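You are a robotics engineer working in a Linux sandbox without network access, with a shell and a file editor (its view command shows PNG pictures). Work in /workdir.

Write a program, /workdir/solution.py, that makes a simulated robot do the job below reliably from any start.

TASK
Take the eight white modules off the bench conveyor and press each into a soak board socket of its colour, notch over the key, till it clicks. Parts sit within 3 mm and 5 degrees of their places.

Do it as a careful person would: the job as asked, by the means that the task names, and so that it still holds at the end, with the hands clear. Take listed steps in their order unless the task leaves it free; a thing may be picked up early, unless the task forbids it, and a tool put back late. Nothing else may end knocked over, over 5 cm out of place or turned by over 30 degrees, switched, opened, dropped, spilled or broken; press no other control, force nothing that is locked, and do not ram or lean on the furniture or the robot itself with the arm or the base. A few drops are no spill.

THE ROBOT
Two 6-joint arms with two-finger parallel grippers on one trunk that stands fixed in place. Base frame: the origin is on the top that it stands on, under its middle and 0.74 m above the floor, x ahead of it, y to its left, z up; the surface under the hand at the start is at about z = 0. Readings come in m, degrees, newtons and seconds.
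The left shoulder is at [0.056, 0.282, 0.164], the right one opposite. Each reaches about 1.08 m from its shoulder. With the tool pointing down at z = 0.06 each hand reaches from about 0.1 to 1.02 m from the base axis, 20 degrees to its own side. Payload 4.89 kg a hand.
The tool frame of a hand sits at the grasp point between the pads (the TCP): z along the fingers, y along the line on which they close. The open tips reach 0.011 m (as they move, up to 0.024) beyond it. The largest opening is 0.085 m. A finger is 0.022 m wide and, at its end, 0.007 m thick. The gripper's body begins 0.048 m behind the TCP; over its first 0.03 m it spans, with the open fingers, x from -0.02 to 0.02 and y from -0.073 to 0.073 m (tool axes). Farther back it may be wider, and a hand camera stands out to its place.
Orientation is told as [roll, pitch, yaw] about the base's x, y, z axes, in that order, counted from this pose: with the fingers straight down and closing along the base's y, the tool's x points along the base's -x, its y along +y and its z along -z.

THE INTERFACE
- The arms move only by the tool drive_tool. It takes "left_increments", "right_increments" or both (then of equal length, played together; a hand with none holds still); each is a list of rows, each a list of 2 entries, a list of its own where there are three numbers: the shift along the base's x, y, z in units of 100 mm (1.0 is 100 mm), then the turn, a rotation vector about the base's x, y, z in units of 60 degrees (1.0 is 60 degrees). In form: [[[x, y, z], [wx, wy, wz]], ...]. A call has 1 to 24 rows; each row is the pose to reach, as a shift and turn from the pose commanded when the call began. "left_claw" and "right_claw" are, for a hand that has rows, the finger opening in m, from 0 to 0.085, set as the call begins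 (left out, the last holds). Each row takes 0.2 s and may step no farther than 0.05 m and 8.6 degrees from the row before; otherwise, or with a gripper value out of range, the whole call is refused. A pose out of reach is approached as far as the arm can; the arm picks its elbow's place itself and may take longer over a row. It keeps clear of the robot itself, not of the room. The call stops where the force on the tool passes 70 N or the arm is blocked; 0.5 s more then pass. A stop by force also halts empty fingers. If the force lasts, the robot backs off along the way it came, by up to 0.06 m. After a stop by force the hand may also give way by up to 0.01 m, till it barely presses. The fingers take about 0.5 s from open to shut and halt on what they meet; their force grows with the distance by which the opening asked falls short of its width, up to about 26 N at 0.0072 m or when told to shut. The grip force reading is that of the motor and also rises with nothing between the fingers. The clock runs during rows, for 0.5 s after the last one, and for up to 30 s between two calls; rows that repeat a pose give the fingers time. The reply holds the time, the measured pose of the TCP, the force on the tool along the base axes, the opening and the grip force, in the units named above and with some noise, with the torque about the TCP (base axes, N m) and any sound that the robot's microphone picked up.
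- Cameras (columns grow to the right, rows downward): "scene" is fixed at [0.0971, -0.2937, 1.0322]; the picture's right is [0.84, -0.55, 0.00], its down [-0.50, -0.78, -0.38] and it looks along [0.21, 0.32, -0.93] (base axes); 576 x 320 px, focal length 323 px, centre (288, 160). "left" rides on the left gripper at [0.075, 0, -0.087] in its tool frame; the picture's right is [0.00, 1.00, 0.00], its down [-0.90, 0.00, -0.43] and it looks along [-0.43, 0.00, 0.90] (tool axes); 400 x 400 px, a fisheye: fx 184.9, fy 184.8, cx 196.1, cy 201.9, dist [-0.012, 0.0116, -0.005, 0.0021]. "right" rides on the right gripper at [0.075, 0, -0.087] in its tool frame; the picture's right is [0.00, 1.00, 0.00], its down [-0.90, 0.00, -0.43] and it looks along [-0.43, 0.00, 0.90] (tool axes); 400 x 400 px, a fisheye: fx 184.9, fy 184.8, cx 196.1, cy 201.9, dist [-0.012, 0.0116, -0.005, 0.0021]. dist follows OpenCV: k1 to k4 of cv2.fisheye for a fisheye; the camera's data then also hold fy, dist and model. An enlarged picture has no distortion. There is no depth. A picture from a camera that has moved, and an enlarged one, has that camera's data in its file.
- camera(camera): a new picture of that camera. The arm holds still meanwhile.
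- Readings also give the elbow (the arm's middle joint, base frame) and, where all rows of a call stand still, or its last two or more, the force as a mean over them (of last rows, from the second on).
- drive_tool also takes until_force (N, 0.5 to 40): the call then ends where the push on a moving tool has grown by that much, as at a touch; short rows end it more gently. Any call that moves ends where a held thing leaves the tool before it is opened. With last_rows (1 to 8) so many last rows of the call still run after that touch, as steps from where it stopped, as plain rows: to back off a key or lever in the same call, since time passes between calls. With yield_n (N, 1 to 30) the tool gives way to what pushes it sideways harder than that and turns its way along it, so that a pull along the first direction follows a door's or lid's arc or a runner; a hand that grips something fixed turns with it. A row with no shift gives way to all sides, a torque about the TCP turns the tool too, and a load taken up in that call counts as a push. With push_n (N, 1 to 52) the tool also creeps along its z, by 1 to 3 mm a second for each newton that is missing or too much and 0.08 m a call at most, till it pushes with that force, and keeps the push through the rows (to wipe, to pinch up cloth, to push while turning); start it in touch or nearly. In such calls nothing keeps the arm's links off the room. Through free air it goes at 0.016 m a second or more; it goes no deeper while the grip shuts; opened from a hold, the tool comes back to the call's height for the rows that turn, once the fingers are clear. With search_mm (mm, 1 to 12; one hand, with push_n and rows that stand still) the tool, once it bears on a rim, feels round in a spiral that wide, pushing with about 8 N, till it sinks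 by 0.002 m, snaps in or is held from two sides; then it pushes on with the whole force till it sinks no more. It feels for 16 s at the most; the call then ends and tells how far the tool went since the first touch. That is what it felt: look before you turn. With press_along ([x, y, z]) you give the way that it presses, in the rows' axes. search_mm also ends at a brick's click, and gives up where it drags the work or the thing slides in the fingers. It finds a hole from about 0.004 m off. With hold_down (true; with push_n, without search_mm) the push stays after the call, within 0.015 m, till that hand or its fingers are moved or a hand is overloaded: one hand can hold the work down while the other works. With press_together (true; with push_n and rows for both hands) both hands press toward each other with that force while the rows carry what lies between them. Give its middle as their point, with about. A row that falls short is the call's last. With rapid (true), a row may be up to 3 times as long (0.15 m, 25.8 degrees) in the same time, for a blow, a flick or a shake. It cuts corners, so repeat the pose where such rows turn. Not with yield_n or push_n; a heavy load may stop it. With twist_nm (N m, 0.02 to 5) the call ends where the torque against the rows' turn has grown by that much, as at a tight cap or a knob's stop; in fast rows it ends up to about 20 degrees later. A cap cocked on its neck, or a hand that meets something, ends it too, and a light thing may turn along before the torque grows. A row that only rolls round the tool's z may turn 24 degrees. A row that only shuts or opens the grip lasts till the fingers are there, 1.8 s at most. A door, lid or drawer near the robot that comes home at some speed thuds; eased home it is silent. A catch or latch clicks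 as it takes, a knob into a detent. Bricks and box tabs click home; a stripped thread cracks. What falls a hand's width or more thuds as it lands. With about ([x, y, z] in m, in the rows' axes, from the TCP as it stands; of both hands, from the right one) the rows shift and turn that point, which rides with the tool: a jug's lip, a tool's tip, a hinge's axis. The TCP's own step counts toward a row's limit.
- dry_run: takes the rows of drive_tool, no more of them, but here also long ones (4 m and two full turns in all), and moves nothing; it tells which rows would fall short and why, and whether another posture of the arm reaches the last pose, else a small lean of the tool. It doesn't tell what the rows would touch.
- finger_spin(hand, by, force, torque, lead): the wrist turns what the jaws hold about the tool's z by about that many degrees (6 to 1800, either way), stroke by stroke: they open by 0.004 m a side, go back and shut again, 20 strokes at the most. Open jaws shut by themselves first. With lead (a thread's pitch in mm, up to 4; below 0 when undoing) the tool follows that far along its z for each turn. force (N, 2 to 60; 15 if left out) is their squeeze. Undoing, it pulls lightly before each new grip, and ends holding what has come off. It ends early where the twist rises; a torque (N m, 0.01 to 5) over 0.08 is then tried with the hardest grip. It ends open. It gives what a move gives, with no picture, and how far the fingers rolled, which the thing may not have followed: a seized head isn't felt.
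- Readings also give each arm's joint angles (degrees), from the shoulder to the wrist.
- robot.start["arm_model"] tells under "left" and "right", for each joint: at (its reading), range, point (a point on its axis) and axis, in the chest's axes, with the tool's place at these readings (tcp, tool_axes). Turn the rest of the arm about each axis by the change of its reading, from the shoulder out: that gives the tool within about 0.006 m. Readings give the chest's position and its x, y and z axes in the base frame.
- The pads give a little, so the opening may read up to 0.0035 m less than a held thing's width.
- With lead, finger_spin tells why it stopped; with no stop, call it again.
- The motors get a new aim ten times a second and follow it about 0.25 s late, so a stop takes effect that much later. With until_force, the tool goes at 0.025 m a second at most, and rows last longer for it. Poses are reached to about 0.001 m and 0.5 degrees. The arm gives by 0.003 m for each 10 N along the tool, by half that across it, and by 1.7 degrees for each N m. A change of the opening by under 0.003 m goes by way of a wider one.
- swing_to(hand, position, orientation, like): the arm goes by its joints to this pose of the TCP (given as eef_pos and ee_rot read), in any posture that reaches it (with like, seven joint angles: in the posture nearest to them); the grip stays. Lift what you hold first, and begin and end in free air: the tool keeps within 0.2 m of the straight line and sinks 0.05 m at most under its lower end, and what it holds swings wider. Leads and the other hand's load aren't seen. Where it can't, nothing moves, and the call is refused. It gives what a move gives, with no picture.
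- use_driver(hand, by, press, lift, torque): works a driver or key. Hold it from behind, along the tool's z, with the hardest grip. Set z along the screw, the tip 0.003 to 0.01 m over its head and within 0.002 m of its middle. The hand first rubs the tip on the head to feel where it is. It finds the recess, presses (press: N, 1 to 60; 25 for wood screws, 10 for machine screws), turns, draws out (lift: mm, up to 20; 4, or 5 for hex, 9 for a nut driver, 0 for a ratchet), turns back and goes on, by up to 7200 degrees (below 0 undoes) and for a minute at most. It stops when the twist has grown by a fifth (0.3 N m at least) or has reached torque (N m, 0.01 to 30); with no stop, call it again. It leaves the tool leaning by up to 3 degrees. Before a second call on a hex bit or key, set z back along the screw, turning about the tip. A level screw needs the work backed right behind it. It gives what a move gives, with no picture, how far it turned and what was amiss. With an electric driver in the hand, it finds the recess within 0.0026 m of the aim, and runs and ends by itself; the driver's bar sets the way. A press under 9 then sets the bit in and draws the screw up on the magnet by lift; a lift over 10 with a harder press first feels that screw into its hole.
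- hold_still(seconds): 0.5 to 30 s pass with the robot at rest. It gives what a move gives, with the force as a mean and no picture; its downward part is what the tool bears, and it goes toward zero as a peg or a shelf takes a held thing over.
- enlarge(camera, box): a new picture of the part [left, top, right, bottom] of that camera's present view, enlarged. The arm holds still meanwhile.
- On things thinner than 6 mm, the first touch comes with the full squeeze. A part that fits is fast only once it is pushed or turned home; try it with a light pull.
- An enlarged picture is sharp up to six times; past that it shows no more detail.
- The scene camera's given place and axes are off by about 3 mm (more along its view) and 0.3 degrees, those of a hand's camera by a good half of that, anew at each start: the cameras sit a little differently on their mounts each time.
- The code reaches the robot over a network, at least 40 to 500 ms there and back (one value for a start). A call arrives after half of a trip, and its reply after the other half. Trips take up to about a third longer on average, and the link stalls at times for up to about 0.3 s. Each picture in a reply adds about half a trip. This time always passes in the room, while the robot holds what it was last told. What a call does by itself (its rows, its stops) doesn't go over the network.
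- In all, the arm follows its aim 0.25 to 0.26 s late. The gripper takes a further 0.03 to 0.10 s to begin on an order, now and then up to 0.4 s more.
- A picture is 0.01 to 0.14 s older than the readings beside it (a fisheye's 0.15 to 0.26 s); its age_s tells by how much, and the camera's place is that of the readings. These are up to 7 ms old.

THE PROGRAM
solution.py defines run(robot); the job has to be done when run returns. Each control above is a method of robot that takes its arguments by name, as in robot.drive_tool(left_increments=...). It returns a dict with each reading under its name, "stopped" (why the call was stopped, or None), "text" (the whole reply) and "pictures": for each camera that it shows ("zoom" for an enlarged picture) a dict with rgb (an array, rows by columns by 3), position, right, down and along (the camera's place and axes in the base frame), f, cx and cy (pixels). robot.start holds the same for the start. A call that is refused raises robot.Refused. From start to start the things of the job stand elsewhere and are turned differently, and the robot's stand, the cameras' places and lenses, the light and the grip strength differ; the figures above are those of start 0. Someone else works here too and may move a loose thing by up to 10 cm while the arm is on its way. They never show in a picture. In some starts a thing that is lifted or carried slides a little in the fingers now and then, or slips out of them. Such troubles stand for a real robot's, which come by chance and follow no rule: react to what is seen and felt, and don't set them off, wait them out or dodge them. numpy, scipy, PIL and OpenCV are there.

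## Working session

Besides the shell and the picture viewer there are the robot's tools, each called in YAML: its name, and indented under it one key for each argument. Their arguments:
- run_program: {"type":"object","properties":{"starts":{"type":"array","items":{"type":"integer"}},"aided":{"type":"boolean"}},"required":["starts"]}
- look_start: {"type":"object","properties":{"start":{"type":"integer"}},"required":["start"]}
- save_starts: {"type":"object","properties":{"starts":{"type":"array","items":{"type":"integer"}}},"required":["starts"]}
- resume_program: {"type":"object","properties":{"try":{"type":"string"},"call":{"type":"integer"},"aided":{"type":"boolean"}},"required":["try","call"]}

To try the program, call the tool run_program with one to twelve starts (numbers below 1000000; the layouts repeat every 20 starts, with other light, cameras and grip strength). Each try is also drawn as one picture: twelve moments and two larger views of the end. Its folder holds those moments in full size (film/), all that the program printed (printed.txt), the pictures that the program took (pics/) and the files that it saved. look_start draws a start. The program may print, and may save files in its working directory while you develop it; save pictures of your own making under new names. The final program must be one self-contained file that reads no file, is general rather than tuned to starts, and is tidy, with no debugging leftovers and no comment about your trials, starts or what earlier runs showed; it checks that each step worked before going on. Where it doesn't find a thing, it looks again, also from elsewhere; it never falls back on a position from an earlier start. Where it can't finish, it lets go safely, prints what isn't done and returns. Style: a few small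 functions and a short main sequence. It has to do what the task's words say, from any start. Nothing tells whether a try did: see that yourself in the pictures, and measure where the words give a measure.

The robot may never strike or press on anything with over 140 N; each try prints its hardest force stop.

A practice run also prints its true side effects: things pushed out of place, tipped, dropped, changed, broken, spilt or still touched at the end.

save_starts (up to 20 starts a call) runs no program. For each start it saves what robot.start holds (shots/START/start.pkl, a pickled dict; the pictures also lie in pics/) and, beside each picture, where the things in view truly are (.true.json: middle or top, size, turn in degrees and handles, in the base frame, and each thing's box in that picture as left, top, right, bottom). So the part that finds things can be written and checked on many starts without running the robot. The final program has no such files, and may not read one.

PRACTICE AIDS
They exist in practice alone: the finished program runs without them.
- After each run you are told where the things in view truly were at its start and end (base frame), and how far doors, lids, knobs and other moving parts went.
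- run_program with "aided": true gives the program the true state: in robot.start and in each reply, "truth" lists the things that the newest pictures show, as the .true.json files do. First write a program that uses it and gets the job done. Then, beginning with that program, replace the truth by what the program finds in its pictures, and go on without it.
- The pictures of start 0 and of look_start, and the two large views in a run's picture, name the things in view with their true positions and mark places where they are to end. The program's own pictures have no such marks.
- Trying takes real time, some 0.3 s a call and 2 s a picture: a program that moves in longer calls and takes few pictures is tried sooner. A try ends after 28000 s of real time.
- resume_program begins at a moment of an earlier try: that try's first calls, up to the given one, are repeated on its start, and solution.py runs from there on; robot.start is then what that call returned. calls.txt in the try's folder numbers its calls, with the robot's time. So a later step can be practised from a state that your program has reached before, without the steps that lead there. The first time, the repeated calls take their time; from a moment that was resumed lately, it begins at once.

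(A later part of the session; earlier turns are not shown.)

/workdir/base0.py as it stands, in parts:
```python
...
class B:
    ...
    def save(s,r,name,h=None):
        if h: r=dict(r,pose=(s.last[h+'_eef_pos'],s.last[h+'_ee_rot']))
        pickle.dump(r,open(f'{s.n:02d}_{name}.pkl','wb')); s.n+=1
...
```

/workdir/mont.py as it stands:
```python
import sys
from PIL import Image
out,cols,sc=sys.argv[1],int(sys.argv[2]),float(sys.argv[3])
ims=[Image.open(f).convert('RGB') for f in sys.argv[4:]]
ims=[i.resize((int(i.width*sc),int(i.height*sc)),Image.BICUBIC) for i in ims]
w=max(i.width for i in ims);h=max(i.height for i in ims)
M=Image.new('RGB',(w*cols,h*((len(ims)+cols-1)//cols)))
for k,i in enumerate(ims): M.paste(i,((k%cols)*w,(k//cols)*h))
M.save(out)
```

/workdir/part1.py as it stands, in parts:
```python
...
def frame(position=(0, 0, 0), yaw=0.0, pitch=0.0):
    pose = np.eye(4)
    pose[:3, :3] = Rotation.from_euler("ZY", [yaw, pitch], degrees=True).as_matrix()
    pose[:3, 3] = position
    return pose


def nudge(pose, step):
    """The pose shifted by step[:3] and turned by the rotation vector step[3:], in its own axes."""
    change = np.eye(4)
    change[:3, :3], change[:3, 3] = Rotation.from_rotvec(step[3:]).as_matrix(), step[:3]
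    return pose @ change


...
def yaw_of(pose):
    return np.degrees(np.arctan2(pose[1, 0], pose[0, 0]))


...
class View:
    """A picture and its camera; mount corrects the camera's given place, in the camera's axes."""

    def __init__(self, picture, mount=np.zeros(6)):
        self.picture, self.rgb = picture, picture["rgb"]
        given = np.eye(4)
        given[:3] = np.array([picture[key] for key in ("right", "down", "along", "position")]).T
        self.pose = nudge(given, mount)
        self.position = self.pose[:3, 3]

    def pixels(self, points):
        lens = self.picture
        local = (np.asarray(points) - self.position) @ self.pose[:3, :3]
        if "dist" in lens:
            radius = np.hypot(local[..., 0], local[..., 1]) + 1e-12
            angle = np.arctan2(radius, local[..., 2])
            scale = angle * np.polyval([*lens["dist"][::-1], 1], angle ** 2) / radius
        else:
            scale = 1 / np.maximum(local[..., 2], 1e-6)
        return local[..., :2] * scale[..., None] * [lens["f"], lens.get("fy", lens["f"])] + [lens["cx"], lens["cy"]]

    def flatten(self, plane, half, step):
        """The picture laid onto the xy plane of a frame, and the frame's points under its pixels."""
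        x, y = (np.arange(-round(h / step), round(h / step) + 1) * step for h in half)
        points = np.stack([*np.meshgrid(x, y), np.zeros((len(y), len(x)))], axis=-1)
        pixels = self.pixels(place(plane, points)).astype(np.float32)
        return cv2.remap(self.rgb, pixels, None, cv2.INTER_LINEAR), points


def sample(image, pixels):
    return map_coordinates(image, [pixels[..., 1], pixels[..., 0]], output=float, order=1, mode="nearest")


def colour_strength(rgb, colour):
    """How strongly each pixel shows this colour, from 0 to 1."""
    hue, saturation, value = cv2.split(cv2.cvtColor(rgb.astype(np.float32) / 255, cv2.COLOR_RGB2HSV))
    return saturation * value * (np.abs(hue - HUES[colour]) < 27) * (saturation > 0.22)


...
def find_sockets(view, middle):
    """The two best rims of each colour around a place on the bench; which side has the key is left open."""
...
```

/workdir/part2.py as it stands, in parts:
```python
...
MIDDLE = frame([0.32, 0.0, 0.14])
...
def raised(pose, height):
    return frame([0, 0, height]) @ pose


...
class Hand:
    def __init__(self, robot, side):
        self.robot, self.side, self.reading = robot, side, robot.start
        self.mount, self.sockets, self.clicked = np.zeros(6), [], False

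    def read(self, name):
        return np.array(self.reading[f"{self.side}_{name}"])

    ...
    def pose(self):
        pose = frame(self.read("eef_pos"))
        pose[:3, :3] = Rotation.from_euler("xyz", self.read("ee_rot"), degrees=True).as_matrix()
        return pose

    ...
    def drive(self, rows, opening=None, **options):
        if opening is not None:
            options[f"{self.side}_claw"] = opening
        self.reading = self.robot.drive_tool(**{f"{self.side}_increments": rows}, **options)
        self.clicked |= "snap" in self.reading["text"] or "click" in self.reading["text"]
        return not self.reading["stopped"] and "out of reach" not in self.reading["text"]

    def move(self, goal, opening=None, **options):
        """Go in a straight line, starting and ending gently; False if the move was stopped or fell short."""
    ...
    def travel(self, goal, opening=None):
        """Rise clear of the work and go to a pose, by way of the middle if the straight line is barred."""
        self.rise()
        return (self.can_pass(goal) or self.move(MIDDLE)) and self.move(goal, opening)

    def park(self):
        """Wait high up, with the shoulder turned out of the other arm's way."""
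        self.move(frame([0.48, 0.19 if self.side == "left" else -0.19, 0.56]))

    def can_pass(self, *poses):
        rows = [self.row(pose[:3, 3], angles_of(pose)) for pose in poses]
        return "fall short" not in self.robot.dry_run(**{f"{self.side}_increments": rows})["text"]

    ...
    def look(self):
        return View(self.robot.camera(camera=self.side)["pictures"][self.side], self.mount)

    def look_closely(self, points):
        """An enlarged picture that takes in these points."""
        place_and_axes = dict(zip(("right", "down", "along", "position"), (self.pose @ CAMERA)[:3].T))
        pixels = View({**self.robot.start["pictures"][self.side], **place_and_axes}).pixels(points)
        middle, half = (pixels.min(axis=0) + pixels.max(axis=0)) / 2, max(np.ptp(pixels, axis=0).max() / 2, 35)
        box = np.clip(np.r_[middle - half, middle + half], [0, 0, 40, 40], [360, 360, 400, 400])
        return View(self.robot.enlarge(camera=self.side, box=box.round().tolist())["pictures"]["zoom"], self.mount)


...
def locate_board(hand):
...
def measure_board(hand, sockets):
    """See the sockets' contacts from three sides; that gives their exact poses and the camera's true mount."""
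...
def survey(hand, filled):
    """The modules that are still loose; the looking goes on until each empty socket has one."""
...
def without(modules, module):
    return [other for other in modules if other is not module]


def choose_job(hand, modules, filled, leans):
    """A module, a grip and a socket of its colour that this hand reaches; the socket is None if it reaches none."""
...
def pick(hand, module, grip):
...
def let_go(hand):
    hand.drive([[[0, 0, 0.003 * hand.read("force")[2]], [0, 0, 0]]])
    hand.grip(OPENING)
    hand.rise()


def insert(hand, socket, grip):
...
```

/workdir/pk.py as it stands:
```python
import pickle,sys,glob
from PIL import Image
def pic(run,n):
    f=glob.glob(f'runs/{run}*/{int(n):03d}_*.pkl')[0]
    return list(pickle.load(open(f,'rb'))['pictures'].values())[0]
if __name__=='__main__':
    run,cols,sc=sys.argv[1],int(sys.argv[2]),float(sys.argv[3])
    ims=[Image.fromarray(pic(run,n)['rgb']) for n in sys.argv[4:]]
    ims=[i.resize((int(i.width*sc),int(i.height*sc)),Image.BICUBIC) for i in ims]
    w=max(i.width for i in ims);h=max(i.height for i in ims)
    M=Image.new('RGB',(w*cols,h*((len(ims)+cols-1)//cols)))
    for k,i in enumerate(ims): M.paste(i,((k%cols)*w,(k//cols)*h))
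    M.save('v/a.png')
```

View /workdir/v/a.png

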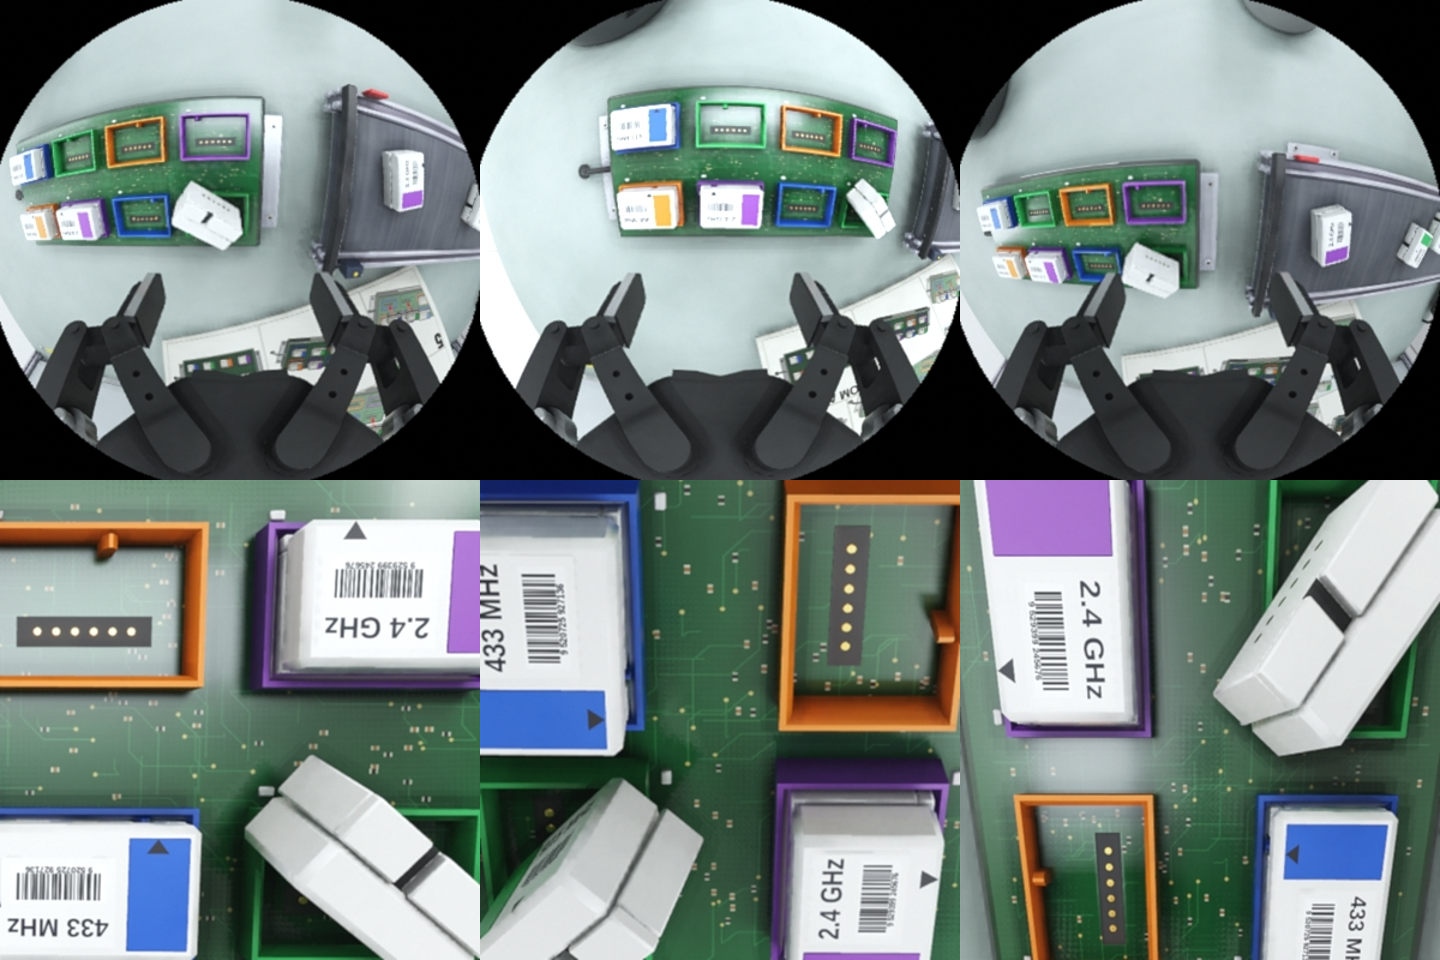

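```bash
cd /workdir && cat truth.py; python - <<'EOF'
import pickle,json,glob
d=pickle.load(open('runs/007_start0/164_inspect.pkl','rb'))
print([k for k in d]); print(d['truth'])
EOF
python mont.py v/a.png 5 0.75 $(for i in 1 2 3 4 5 6 7 8 9 10 11 12 13 14 15 16 17 18 19 0; do ls shots/$i/pics/*right.png; done)
```

```text
import json,numpy as np
def mods(i):
    th={}
    for c in ('scene','left','right'):
        for t in json.load(open(f'/workdir/shots/{i%20}/pics/000_{c}.true.json'))['things']:
            if t['name'].startswith('plug'): th[tuple(t['centre'])]=t
    return list(th.values())
if __name__=='__main__':
    def sd(t,P):
        a=np.radians(t['yaw']);R=np.array([[np.cos(a),-np.sin(a)],[np.sin(a),np.cos(a)]]);q=np.abs((P-t['centre'][:2])@R)-[.026,.017]
    def clear(t,others,s=0):
        a=np.radians(t['yaw']);R=np.array([[np.cos(a),-np.sin(a)],[np.sin(a),np.cos(a)]])
        P=np.array([[x+s,sg*y] for x in np.linspace(-.011,.011,8) for y in (.021,.025,.029) for sg in(1,-1)])@R.T+t['centre'][:2]
        return min([sd(o,P).min() for o in others]+[1])
    for i in range(20):
        M=mods(i); allc=sorted(round(clear(t,[o for o in M if o is not t])*1000) for t in M); out=[]
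        while M:
            c=[clear(t,[o for o in M if o is not t]) for t in M];k=int(np.argmax(c));out.append(round(c[k]*1000));M.pop(k)
        print(i,allc,min(out))
['stopped', 'text', '4.75 times; it has an f, cx and cy of its own', 'truth', 'pictures']
[{'name': 'plug-in module', 'centre': [0.33, 0.1, 0.062], 'size': [0.052, 0.034, 0.026], 'yaw': 1.0, 'tilt': 2, 'foot_top_z': [0.048, 0.076]}, {'name': 'plug-in module', 'centre': [0.263, 0.266, 0.061], 'size': [0.052, 0.034, 0.026], 'yaw': -20.0, 'tilt': 0, 'foot_top_z': [0.048, 0.074]}, {'name': 'plug-in module', 'centre': [0.27, 0.035, 0.061], 'size': [0.052, 0.034, 0.026], 'yaw': -166.0, 'tilt': 0, 'foot_top_z': [0.048, 0.074]}, {'name': 'plug-in module', 'centre': [0.321, -0.361, 0.039], 'size': [0.052, 0.034, 0.026], 'yaw': -90.0, 'tilt': 0, 'foot_top_z': [0.026, 0.052]}, {'name': 'plug-in module', 'centre': [0.345, 0.037, 0.063], 'size': [0.052, 0.034, 0.026], 'yaw': -33.0, 'tilt': 3, 'foot_top_z': [0.048, 0.077]}, {'name': 'plug-in module', 'centre': [0.321, -0.36, 0.065], 'size': [0.052, 0.034, 0.026], 'yaw': -90.0, 'tilt': 0, 'foot_top_z': [0.052, 0.078]}, {'name': 'plug-in module', 'centre': [0.283, 0.201, 0.061], 'size': [0.052, 0.034, 0.026], 'yaw': -15.0, 'tilt': 0, 'foot_top_z': [0.048, 0.074]}, {'name': 'plug-in module', 'centre': [0.249, -0.361, 0.039], 'size': [0.052, 0.034, 0.026], 'yaw': -90.0, 'tilt': 0, 'foot_top_z': [0.026, 0.052]}, {'name': 'leaflet', 'centre': [0.558, -0.008, 0.133], 'size': [0.42, 0.193, 0.265], 'yaw': -70.0, 'tilt': 0, 'foot_top_z': [0.0, 0.265]}]
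```

View /workdir/v/a.png

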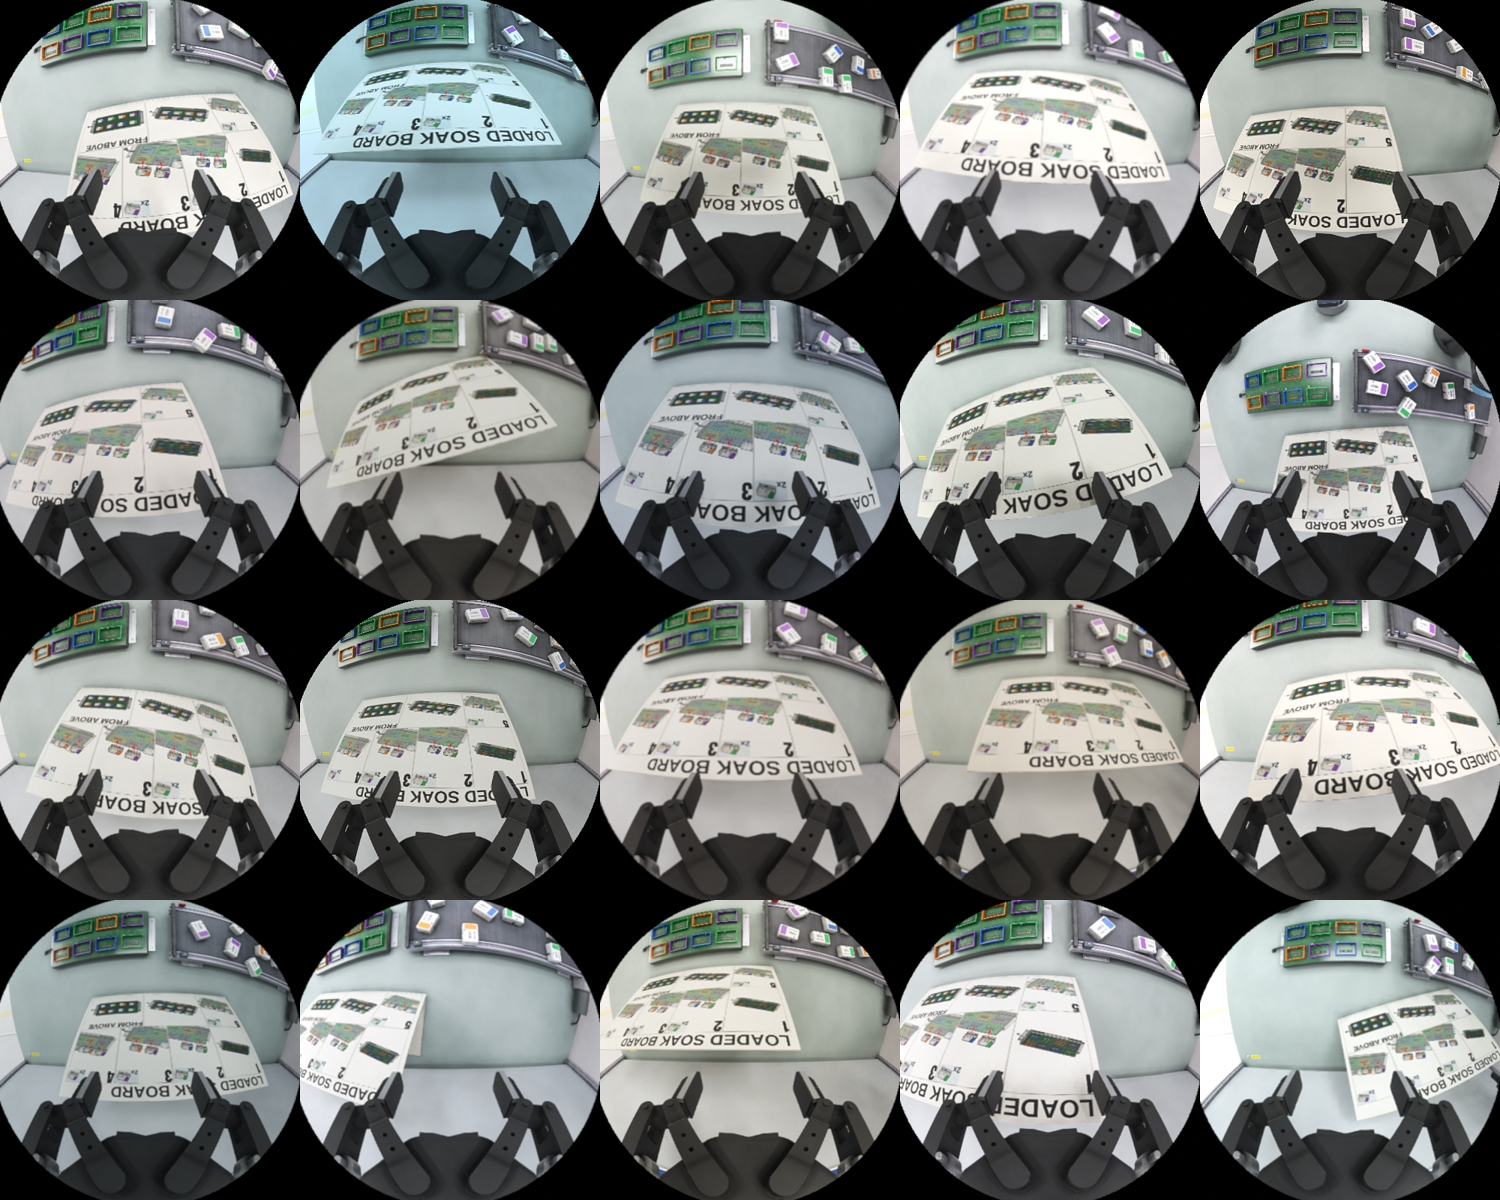

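```bash
cd /workdir && python - <<'EOF'
s=open('part1.py').read()
s=s.replace('''    """A picture and its camera; mount corrects the camera's given place, in the camera's axes."""

    def __init__(self, picture, mount=np.zeros(6)):
        self.picture, self.rgb = picture, picture["rgb"]
''','''    """A picture and its camera; mount corrects the camera's given place, and gains its colour cast."""

    def __init__(self, picture, mount=np.zeros(6), gains=None):
        self.picture, self.rgb = picture, picture["rgb"]
        if gains is not None:
            self.rgb = np.minimum(self.rgb * gains, 255).astype(np.uint8)
''')
s=s.replace('''def sample(image''','''def white_balance(rgb):
    """The gains that make the pale bench and paper in a picture grey."""
    brightness = rgb.max(axis=2)
    pale = rgb[(brightness > 0.6 * np.percentile(brightness, 90)) & (brightness < 250)].mean(axis=0)
    return pale.max() / pale


def sample(image''')
open('part1.py','w').write(s)
s=open('part2.py').read()
s=s.replace('''np.zeros(6), [], False
''','''np.zeros(6), [], False
        self.gains = white_balance(robot.start["pictures"][side]["rgb"])
''').replace('[self.side], self.mount)','[self.side], self.mount, self.gains)').replace('["zoom"], self.mount)','["zoom"], self.mount, self.gains)')
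open('part2.py','w').write(s)
EOF
cat > harness.py <<'EOF'

def run(robot):
    rng = np.random.default_rng(int(abs(robot.start['right_eef_pos'][0]) * 1e4))
    right, hand = Hand(robot, "right"), Hand(robot, "left")
    for h in (hand, right):
        h.move(raised(h.pose, 0.1)); h.park()
    hand.move(MIDDLE)
    sockets = locate_board(hand)
    measure_board(hand, sockets)
    filled = set()
    modules = survey(hand, filled)
    print('survey', len(modules))
    b = np.mean([s.pose[:3, 3] for s in hand.sockets], axis=0)
    places = [(rng.uniform(-.04, .04), rng.uniform(-.12, -.03), .11), (rng.uniform(-.04, .04), rng.uniform(.03, .11), .11),
              (rng.uniform(-.04, .04), rng.uniform(.16, .19), .125), (rng.choice([-.11, .11]), rng.uniform(-.02, .1), .1), (rng.uniform(-.04, .04), rng.uniform(.3, .5), .135)]
    n = 0
    while job := choose_job(hand, modules, filled, [0]):
        module, grip, i = job
        modules = without(modules, module)
        if not pick(hand, module, grip):
            let_go(hand); continue
        n += 1
        if n <= 2:
            if insert(hand, hand.sockets[i], grip): filled.add(i)
            continue
        if not places: let_go(hand); break
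        x, y, z = places.pop(0)
        for _ in range(10):
            g = frame([b[0] + x, b[1] + y, z + .03], rng.uniform(-110, 110), rng.uniform(-15, 35))
            g = nudge(g, [0, 0, 0, rng.uniform(-.7, .7), 0, 0])
            if hand.can_pass(g): break
        hand.move(raised(hand.pose, .04))
        hand.travel(g)
        hand.drive([[[0, -.02 * k, 0], [0, 0, 0]] for k in range(1, 4)], 0.06)
        hand.move(raised(hand.pose, .04))
    out = dict(mount=hand.mount, gains=hand.gains, sockets=[tuple(s) for s in hand.sockets], filled=filled, row=[], close=[])
    truth = {}
    for k, y in enumerate(np.arange(-.14, .7, .1)):
        hand.travel(frame([b[0] + (.02, .09)[k % 2], b[1] + y, .16]), .085)
        r = robot.camera(camera='left')
        out['row'].append(r['pictures']['left'])
        for t in r['truth']:
            if t['name'].startswith('plug'): truth[tuple(t['centre'])] = t
    out['truth'] = list(truth.values())
    for t in out['truth']:
        print(t)
        if t['tilt'] > 8:
            views = []
            for yaw in (-120, 0, 120):
                g = frame(np.array(t['centre']) + [*rng.uniform(-.005, .005, 2), .08], yaw)
                if hand.can_pass(MIDDLE, g) and hand.travel(g):
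                    views.append(hand.look_closely(np.array(t['centre']) + .045 * np.r_[np.eye(3), -np.eye(3)]).picture)
            out['close'].append((t, views))
    pickle.dump(out, open('drops.pkl', 'wb'))
EOF
cat part1.py part2.py harness.py dev.py > solution.py; python - <<'EOF'
import solution as S,pickle
for i in range(20):
    d=pickle.load(open(f'shots/{i}/start.pkl','rb')); print(i,[S.white_balance(d['pictures'][c]['rgb']) for c in ('left','right')])
EOF
```

```text
0 [array([1.07, 1.01, 1.  ]), array([1.05, 1.  , 1.01])]
1 [array([1.01, 1.  , 1.02]), array([1.03, 1.  , 1.02])]
2 [array([1.08, 1.  , 1.  ]), array([1.25, 1.05, 1.  ])]
3 [array([1.  , 1.03, 1.07]), array([1.03, 1.  , 1.03])]
4 [array([1.  , 1.04, 1.07]), array([1.01, 1.  , 1.01])]
5 [array([1.06, 1.  , 1.  ]), array([1.01, 1.  , 1.04])]
6 [array([1.02, 1.  , 1.  ]), array([1.01, 1.  , 1.01])]
7 [array([1.01, 1.  , 1.03]), array([1.  , 1.  , 1.04])]
8 [array([1.02, 1.02, 1.  ]), array([1.07, 1.02, 1.  ])]
9 [array([1.  , 1.  , 1.03]), array([1.03, 1.  , 1.03])]
10 [array([1.05, 1.03, 1.  ]), array([1.02, 1.  , 1.  ])]
11 [array([1.  , 1.02, 1.05]), array([1.01, 1.  , 1.02])]
12 [array([1.01, 1.  , 1.02]), array([1.02, 1.  , 1.03])]
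13 [array([1.  , 1.04, 1.07]), array([1.  , 1.01, 1.05])]
14 [array([1.02, 1.  , 1.03]), array([1.  , 1.02, 1.09])]
15 [array([1.03, 1.  , 1.01]), array([1.  , 1.  , 1.03])]
16 [array([1.08, 1.02, 1.  ]), array([1.06, 1.  , 1.  ])]
17 [array([1.01, 1.01, 1.  ]), array([1.05, 1.01, 1.  ])]
18 [array([1.  , 1.01, 1.07]), array([1.  , 1.  , 1.05])]
19 [array([1.  , 1.02, 1.05]), array([1.01, 1.  , 1.  ])]
```

run_program:
  starts: [2,7,8,15]
  aided: true

```text
start 2: the program crashed; ended at 194 s after 160 calls; force stops 0; side effects: none; picture: runs/009_start2/film.png
truly, at the start (base frame, m): plug-in module middle [0.271, 0.251, 0.061], turned 161.0 degrees; plug-in module middle [0.241, 0.162, 0.062], turned -13.0 degrees; plug-in module middle [0.239, 0.004, 0.062], turned 26.0 degrees; plug-in module middle [0.36, 0.243, 0.063], turned -127.0 degrees; plug-in module middle [0.323, -0.032, 0.062], turned 39.0 degrees; plug-in module middle [0.282, 0.376, 0.061], turned 136.0 degrees; plug-in module middle [0.325, 0.166, 0.061], turned -81.0 degrees; plug-in module middle [0.265, 0.088, 0.061], turned 0.0 degrees; leaflet middle [0.507, -0.242, 0.133], turned -88.0 degrees
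truly, at the end (base frame, m): plug-in module middle [0.249, -0.337, 0.039], turned -90.0 degrees; plug-in module middle [0.171, -0.335, 0.013], turned 38.0 degrees; plug-in module middle [0.318, -0.188, 0.049], turned 66.0 degrees; plug-in module middle [0.306, -0.551, 0.017], turned 65.0 degrees; plug-in module middle [0.22, -0.115, 0.015], turned -83.0 degrees; plug-in module middle [0.249, -0.263, 0.039], turned -90.0 degrees; plug-in module middle [0.033, 0.094, 0.017], turned -159.0 degrees; plug-in module middle [0.265, 0.089, 0.061], turned -1.0 degrees; leaflet middle [0.507, -0.242, 0.133], turned -88.0 degrees
2 l  {'left_claw': 0.06} p=[247.4 105.3 165.8] err=[-77.6  -61.65  81.02] r=[28.1, 33.8, 34.2] F=[0.4, 1.0, -0.4] w=0.0603
145 t=177.2 l move  p=[247.4 106.4 205.4] err=[-77.6  -60.55 120.62] r=[28.0, 33.8, 34.2] F=[0.6, 0.6, 0.2] w=0.0603
149 t=182.1 l pick>travel>move {'left_claw': 0.045} p=[263.4  88.3 122.4] err=[-61.6  -78.65  37.62] r=[-0.2, -2.8, -0.4] F=[-0.5, -0.2, -0.3] w=0.0449
150 enlarge pick>inspect>look_closely
  NOTE pick [264.3   89.11  74.68] [ 0.06 -0.19 -0.54]
151 t=183.1 l pick>move  p=[263.4  89.4 104. ] err=[-0.87  0.3  19.32] r=[0.2, -0.3, -0.3] F=[0.4, -0.8, 0.3] w=0.0449
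152 t=184.4 l pick>move {'until_force': 6} p=[264.9  88.8  84.5] err=[ 0.63 -0.3  -0.18] r=[0.2, -0.3, -0.8] F=[-0.2, 0.3, 0.4] w=0.0449
153 t=185.6 l pick>grip {'left_claw': 0} p=[264.8  88.7  84.8] err=[ 0.53 -0.4   0.12] r=[-0.2, -0.4, -0.8] F=[0.9, 0.4, -0.4] w=0.034
154 t=186.6 l pick>rise>move  p=[264.7  89.5 122.2] err=[ 0.43  0.4  37.52] r=[-0.2, -0.4, -0.8] F=[-0.1, 0.1, 0.6] w=0.034
155 t=187.4 l let_go  p=[264.9  89.5 122.2] err=[ 0.63  0.4  37.52] r=[-0.2, -0.4, -0.8] F=[0.8, -0.3, -1.3] w=0.034
156 t=188.6 l let_go>grip {'left_claw': 0.045} p=[264.9  89.5 122.2] err=[ 0.63  0.4  37.52] r=[-0.2, -0.4, -0.8] F=[0.1, -0.1, -0.4] w=0.0449
157 dry left : row 1 (row 1: joint 3 at its end (1 is at the shoulder); short by 0.012 
158 t=190.1 l travel>move  p=[320.6  -0.6 140.1] err=[ 56.33 -89.7   55.42] r=[0.2, 0.2, 0.0] F=[-0.1, -0.1, -0.3] w=0.0449
159 t=193.9 l travel>move {'left_claw': 0.085} p=[ 304.9 -438.8  159. ] err=[  40.63 -527.9    74.32] r=[-0.2, -0.1, 0.1] F=[0.4, 0.3, -0.1] w=0.0849 left hand out of reach, approached as far as the arm can: row 16 (row 16: joint 3 at its end (1 is at the shoulder); short by 0.006 m and 0.0 degrees)
Traceback (most recent call last):
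  File "solution.py", line 666, in run
    def run(robot): real_run(Spy(robot))
                    ~~~~~~~~^^^^^^^^^^^^
  File "solution.py", line 624, in run
    r = robot.camera(camera='left')
  File "solution.py", line 655, in call
    pickle.dump({k: v for k, v in r.items()}, open(f'{s.n:03d}_{who.split(">")[-2]}.pkl', 'wb')); print(s.n, name, who)
                                                                ~~~~~~~~~~~~~~^^^^
IndexError: list index out of range

start 7: the program crashed; ended at 69 s after 39 calls; force stops 0; side effects: none; picture: runs/009_start7/film.png
truly, at the start (base frame, m): plug-in module middle [0.311, 0.176, 0.061], turned 179.0 degrees; plug-in module middle [0.248, 0.464, 0.061], turned -159.0 degrees; plug-in module middle [0.251, 0.067, 0.061], turned 127.0 degrees; plug-in module middle [0.314, 0.323, 0.061], turned -61.0 degrees; plug-in module middle [0.32, 0.109, 0.061], turned -95.0 degrees; plug-in module middle [0.217, 0.387, 0.063], turned -29.0 degrees; plug-in module middle [0.293, 0.229, 0.061], turned -175.0 degrees; plug-in module middle [0.243, 0.165, 0.061], turned -96.0 degrees; leaflet middle [0.523, -0.141, 0.133], turned -73.0 degrees
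truly, at the end (base frame, m): plug-in module middle [0.311, 0.176, 0.061], turned 179.0 degrees; plug-in module middle [0.248, 0.464, 0.061], turned -159.0 degrees; plug-in module middle [0.251, 0.067, 0.061], turned 127.0 degrees; plug-in module middle [0.314, 0.323, 0.061], turned -61.0 degrees; plug-in module middle [0.32, 0.109, 0.061], turned -95.0 degrees; plug-in module middle [0.217, 0.387, 0.063], turned -29.0 degrees; plug-in module middle [0.293, 0.229, 0.061], turned -175.0 degrees; plug-in module middle [0.243, 0.165, 0.061], turned -96.0 degrees; leaflet middle [0.523, -0.141, 0.133], turned -73.0 degrees
9, 0.9, 0.0] w=0.0852
23 enlarge measure_board>look_closely
24 enlarge measure_board>look_closely
25 t=44.8 l travel>rise>move  p=[ 324.2 -231.1  121.1] r=[-0.1, 20.0, -0.2] F=[0.1, 0.0, 0.4] w=0.0852
27 t=50.4 l measure_board>travel>move  p=[ 273.1 -230.3  116. ] r=[0.0, 0.2, 90.2] F=[0.1, 0.5, 0.2] w=0.0852
28 enlarge measure_board>look_closely
29 enlarge measure_board>look_closely
30 t=52.6 l travel>rise>move  p=[ 273.1 -230.   122.2] r=[0.0, 0.2, 90.1] F=[0.2, -0.1, 0.2] w=0.0852
31 dry left : row 1 (row 1: joint 6 at its end (1 is at the shoulder); short by 0.006 
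32 t=57.4 l measure_board>travel>move  p=[319.6  -1.  139.4] r=[0.2, -0.3, -0.2] F=[0.0, -0.1, 0.6] w=0.0852
33 t=61.9 l measure_board>travel>move  p=[ 272.8 -230.2  116. ] r=[0.0, 0.3, -90.0] F=[-0.1, 0.0, -0.7] w=0.0852
34 enlarge measure_board>look_closely
35 enlarge measure_board>look_closely
36 t=63.9 l travel>rise>move  p=[ 273.3 -230.   122.2] r=[0.0, 0.3, -90.0] F=[0.2, -0.3, 1.0] w=0.0852
38 t=68.8 l survey>travel>move {'left_claw': 0.085} p=[340.7  89.2 170.3] r=[0.1, -0.4, 0.3] F=[0.3, -0.3, 0.1] w=0.0852
39 camera survey>look
survey 5
  return _methods._mean(a, axis=axis, dtype=dtype,
  ret = ret.dtype.type(ret / rcount)
Traceback (most recent call last):
  File "solution.py", line 666, in run
    def run(robot): real_run(Spy(robot))
                    ~~~~~~~~^^^^^^^^^^^^
  File "solution.py", line 601, in run
    while job := choose_job(hand, modules, filled, [0]):
                 ~~~~~~~~~~^^^^^^^^^^^^^^^^^^^^^^^^^^^^
  File "solution.py", line 469, in choose_job
    empty = sorted(set(range(8)) - filled, key=lambda i: distance(hand.sockets[i].pose, other_base))
  File "solution.py", line 469, in <lambda>
    empty = sorted(set(range(8)) - filled, key=lambda i: distance(hand.sockets[i].pose, other_base))
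                                                                  ~~~~~~~~~~~~^^^
IndexError: list index out of range

start 8: the program crashed; ended at 63 s after 39 calls; force stops 0; side effects: none; picture: runs/009_start8/film.png
truly, at the start (base frame, m): plug-in module middle [0.324, 0.163, 0.061], turned -78.0 degrees; plug-in module middle [0.263, 0.353, 0.061], turned 12.0 degrees; plug-in module middle [0.263, 0.078, 0.061], turned -91.0 degrees; plug-in module middle [0.286, 0.447, 0.061], turned 51.0 degrees; plug-in module middle [0.344, 0.081, 0.063], turned 65.0 degrees; plug-in module middle [0.33, 0.363, 0.061], turned 82.0 degrees; plug-in module middle [0.276, 0.287, 0.061], turned -17.0 degrees; plug-in module middle [0.244, 0.206, 0.062], turned -32.0 degrees; leaflet middle [0.554, -0.091, 0.133], turned -92.0 degrees
truly, at the end (base frame, m): plug-in module middle [0.324, 0.163, 0.061], turned -78.0 degrees; plug-in module middle [0.263, 0.353, 0.061], turned 12.0 degrees; plug-in module middle [0.263, 0.078, 0.061], turned -91.0 degrees; plug-in module middle [0.286, 0.447, 0.061], turned 51.0 degrees; plug-in module middle [0.344, 0.081, 0.063], turned 65.0 degrees; plug-in module middle [0.33, 0.363, 0.061], turned 82.0 degrees; plug-in module middle [0.276, 0.287, 0.061], turned -17.0 degrees; plug-in module middle [0.244, 0.206, 0.062], turned -32.0 degrees; leaflet middle [0.554, -0.091, 0.133], turned -92.0 degrees
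>rise>move  p=[ 324.1 -230.   122.6] r=[-0.1, 19.7, -0.1] F=[-0.3, -0.1, 0.7] w=0.0849 head pan, tilt: [6.5, 65.8]
27 t=46.2 l measure_board>travel>move  p=[ 273.6 -230.7  114.8] r=[0.0, 0.1, 90.1] F=[-1.2, 0.4, -0.3] w=0.0849 head pan, tilt: [6.5, 65.8]
28 enlarge measure_board>look_closely
29 enlarge measure_board>look_closely
30 t=47.7 l travel>rise>move  p=[ 275.  -230.   121.9] r=[0.1, 0.1, 90.0] F=[-0.6, 0.6, -0.3] w=0.0849 head pan, tilt: [6.5, 65.8]
32 t=53.0 l measure_board>travel>move  p=[ 273.  -230.9  118.1] r=[0.1, 0.1, -23.3] F=[-0.4, 0.8, 0.3] w=0.0849 head pan, tilt: [6.5, 65.8]
33 t=56.4 l measure_board>travel>move  p=[ 274.9 -231.2  115.6] r=[-0.1, 0.1, -89.8] F=[0.5, 0.4, 0.1] w=0.0849 head pan, tilt: [6.5, 65.8]
34 enlarge measure_board>look_closely
35 enlarge measure_board>look_closely
36 t=57.9 l travel>rise>move  p=[ 274.9 -230.7  121.5] r=[-0.1, 0.1, -89.8] F=[0.0, 0.3, 0.4] w=0.0849 head pan, tilt: [6.5, 65.8]
38 t=62.5 l survey>travel>move {'left_claw': 0.085} p=[339.6  89.6 170.6] r=[0.1, -0.1, -0.1] F=[1.3, 0.5, 0.7] w=0.0849 head pan, tilt: [6.5, 65.8]
39 camera survey>look
survey 5
  return _methods._mean(a, axis=axis, dtype=dtype,
  ret = ret.dtype.type(ret / rcount)
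Traceback (most recent call last):
  File "solution.py", line 666, in run
    def run(robot): real_run(Spy(robot))
                    ~~~~~~~~^^^^^^^^^^^^
  File "solution.py", line 601, in run
    while job := choose_job(hand, modules, filled, [0]):
                 ~~~~~~~~~~^^^^^^^^^^^^^^^^^^^^^^^^^^^^
  File "solution.py", line 469, in choose_job
    empty = sorted(set(range(8)) - filled, key=lambda i: distance(hand.sockets[i].pose, other_base))
  File "solution.py", line 469, in <lambda>
    empty = sorted(set(range(8)) - filled, key=lambda i: distance(hand.sockets[i].pose, other_base))
                                                                  ~~~~~~~~~~~~^^^
IndexError: list index out of range

start 15: the program crashed; ended at 213 s after 157 calls; force stops 0; side effects: none; picture: runs/009_start15/film.png
truly, at the start (base frame, m): plug-in module middle [0.264, 0.321, 0.061], turned 70.0 degrees; plug-in module middle [0.293, 0.082, 0.061], turned -161.0 degrees; plug-in module middle [0.251, -0.014, 0.061], turned -112.0 degrees; plug-in module middle [0.293, 0.228, 0.061], turned 120.0 degrees; plug-in module middle [0.331, 0.003, 0.061], turned -96.0 degrees; plug-in module middle [0.272, 0.158, 0.061], turned -165.0 degrees; plug-in module middle [0.358, 0.145, 0.063], turned 165.0 degrees; plug-in module middle [0.334, 0.32, 0.062], turned -114.0 degrees; leaflet middle [0.556, -0.122, 0.133], turned -82.0 degrees
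truly, at the end (base frame, m): plug-in module middle [0.263, 0.323, 0.061], turned 70.0 degrees; plug-in module middle [0.174, -0.25, 0.017], turned 171.0 degrees; plug-in module middle [0.321, -0.337, 0.039], turned -90.0 degrees; plug-in module middle [0.321, -0.102, 0.026], turned 95.0 degrees; plug-in module middle [0.44, -0.387, 0.013], turned -54.0 degrees; plug-in module middle [0.379, -0.228, 0.026], turned 178.0 degrees; plug-in module middle [0.249, -0.337, 0.039], turned -90.0 degrees; plug-in module middle [0.278, 0.039, 0.061], turned 87.0 degrees; leaflet middle [0.556, -0.122, 0.133], turned -82.0 degrees
 15.5 204.5] err=[ -68.14 -304.5   120.75] r=[36.1, 19.4, -77.6] F=[0.4, -0.2, 1.0] w=0.0602
145 t=192.6 l pick>travel>move {'left_claw': 0.045} p=[263.9 183.4 159.5] err=[ -68.44 -136.6    75.75] r=[16.5, 8.0, 3.6] F=[-0.4, -0.3, 0.3] w=0.0451
146 t=196.9 l pick>travel>move {'left_claw': 0.045} p=[261.6 319.9 121.3] err=[-70.74  -0.1   37.55] r=[0.2, -1.5, 69.6] F=[0.6, 0.1, 1.1] w=0.0451
147 enlarge pick>inspect>look_closely
  NOTE pick [263.03 321.2   72.44] [ 0.09 -0.13 69.69]
148 t=198.1 l pick>move  p=[263.5 320.6 102.8] err=[ 0.47 -0.57 20.36] r=[0.6, -0.4, 69.6] F=[-0.2, 0.3, 0.3] w=0.045
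149 t=199.7 l pick>move {'until_force': 6} p=[262.5 320.7  82.4] err=[-0.53 -0.47 -0.04] r=[0.0, -0.2, 69.9] F=[0.8, -0.6, -0.1] w=0.0452
150 t=201.5 l pick>grip {'left_claw': 0} p=[262.1 321.   82.6] err=[-0.93 -0.17  0.16] r=[-0.2, 0.2, 69.9] F=[0.9, -0.8, 3.8] w=0.034
151 t=202.6 l pick>rise>move  p=[262.7 322.4 121.3] err=[-0.33  1.23 38.86] r=[-0.2, 0.2, 69.9] F=[0.8, 0.0, 0.2] w=0.034
152 t=203.5 l let_go  p=[262.7 322.4 121. ] err=[-0.33  1.23 38.56] r=[-0.2, 0.2, 69.9] F=[0.5, -0.4, -0.6] w=0.034
153 t=204.8 l let_go>grip {'left_claw': 0.045} p=[262.5 322.5 122. ] err=[-0.53  1.33 39.56] r=[-0.2, 0.2, 69.9] F=[-0.4, 0.7, -0.2] w=0.0452
154 dry left : row 1 (row 1: joint 3 at its end (1 is at the shoulder); short by 0.021 
155 t=208.6 l travel>move  p=[319.6  -1.1 138.4] err=[  56.57 -322.27   55.96] r=[0.2, 0.0, -0.1] F=[-0.4, 0.1, -0.3] w=0.0452
156 t=212.3 l travel>move {'left_claw': 0.085} p=[ 304.1 -439.   159.7] err=[  41.07 -760.17   77.26] r=[-0.2, -0.2, -0.1] F=[-0.3, 0.0, 0.6] w=0.0851 left hand out of reach, approached as far as the arm can: row 15 (row 15: joint 3 at its end (1 is at the shoulder); short by 0.005 m and 0.0 degrees)
Traceback (most recent call last):
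  File "solution.py", line 666, in run
    def run(robot): real_run(Spy(robot))
                    ~~~~~~~~^^^^^^^^^^^^
  File "solution.py", line 624, in run
    r = robot.camera(camera='left')
  File "solution.py", line 655, in call
    pickle.dump({k: v for k, v in r.items()}, open(f'{s.n:03d}_{who.split(">")[-2]}.pkl', 'wb')); print(s.n, name, who)
                                                                ~~~~~~~~~~~~~~^^^^
IndexError: list index out of range
```

```bash
cd /workdir && ls runs/009_start7 | head -20 | tr '\n' ' '; python - <<'EOF'
import sys; sys.argv=['']
from pk import *
import numpy as np
ims=[pic('009_start7',n)['rgb'] for n in (7,10,11,14,15)]+[pic('009_start8',n)['rgb'] for n in (7,10,11,14,15)]
Image.fromarray(np.vstack([np.hstack(ims[:5]),np.hstack(ims[5:])])).resize((1600,640)).save('v/a.png')
EOF
```

```text
007_locate_board.pkl 010_measure_board.pkl 011_measure_board.pkl 014_measure_board.pkl 015_measure_board.pkl 019_measure_board.pkl 020_measure_board.pkl 023_measure_board.pkl 024_measure_board.pkl 028_measure_board.pkl 029_measure_board.pkl 034_measure_board.pkl 035_measure_board.pkl 039_survey.pkl calls.txt film film.png pics printed.txt solution.py 
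```

View /workdir/v/a.png

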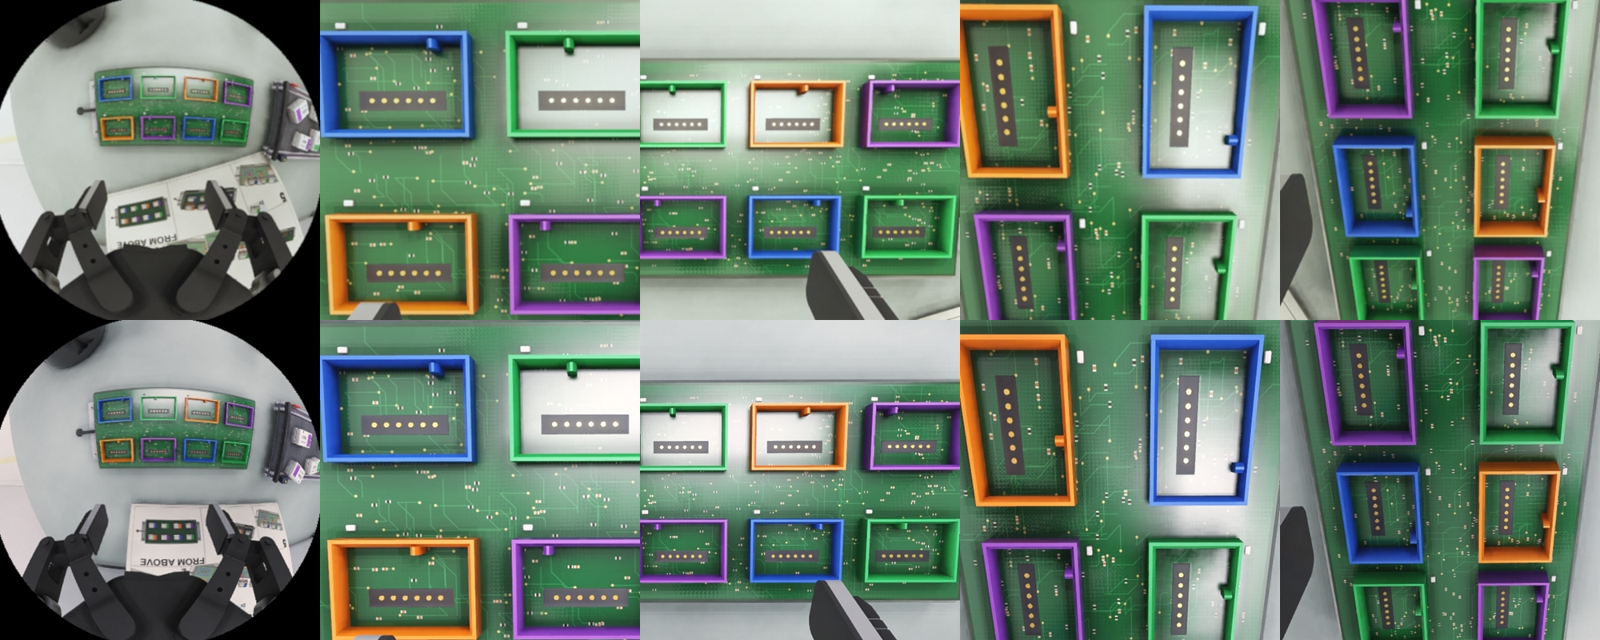

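```bash
cd /workdir && cat > t3.py <<'EOF'
from part1 import *
from pk import pic
import time,glob,pickle
from PIL import Image
np.set_printoptions(precision=1,suppress=True,linewidth=150)
ims=[]
for run in ['009_start7','009_start8']:
    v=View(pic(run,7)); t=time.time()
    S=find_sockets(v,(.29,-.24)); print(time.time()-t)
    for s in S: print(s.colour,s.pose[:3,3]*1000,yaw_of(s.pose))
    flat,_=v.flatten(frame([.29,-.24,.0355]),(.1,.2),.0007)
    ims+=[flat,np.dstack([colour_strength(flat,'green')*400]*3).clip(0,255).astype(np.uint8)]
Image.fromarray(np.hstack(ims)).save('v/a.png')
EOF
python t3.py
```

```text
0.2845802307128906
orange [ 318.5 -312.    25.5] -89.99999999999999
orange [ 248.  -166.5   25.5] -89.99999999999999
green [ 248.  -238.5   25.5] -89.99999999999999
green [ 240.5 -318.    25.5] -89.99999999999999
blue [ 246.5 -312.    25.5] -89.99999999999999
blue [ 318.5 -166.5   25.5] -89.99999999999999
purple [ 318.5 -238.5   25.5] -89.99999999999999
purple [248.  -93.   25.5] -89.99999999999999
0.2667381763458252
orange [ 248.  -165.    25.5] -89.99999999999999
orange [ 320.  -313.5   25.5] -89.99999999999999
green [ 248.  -238.5   25.5] -89.99999999999999
green [ 240.5 -319.5   25.5] -89.99999999999999
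blue [ 248.  -313.5   25.5] -89.99999999999999
blue [ 320.  -165.    25.5] -89.99999999999999
purple [ 320.  -238.5   25.5] -89.99999999999999
purple [248.  -91.5  25.5] -89.99999999999999
```

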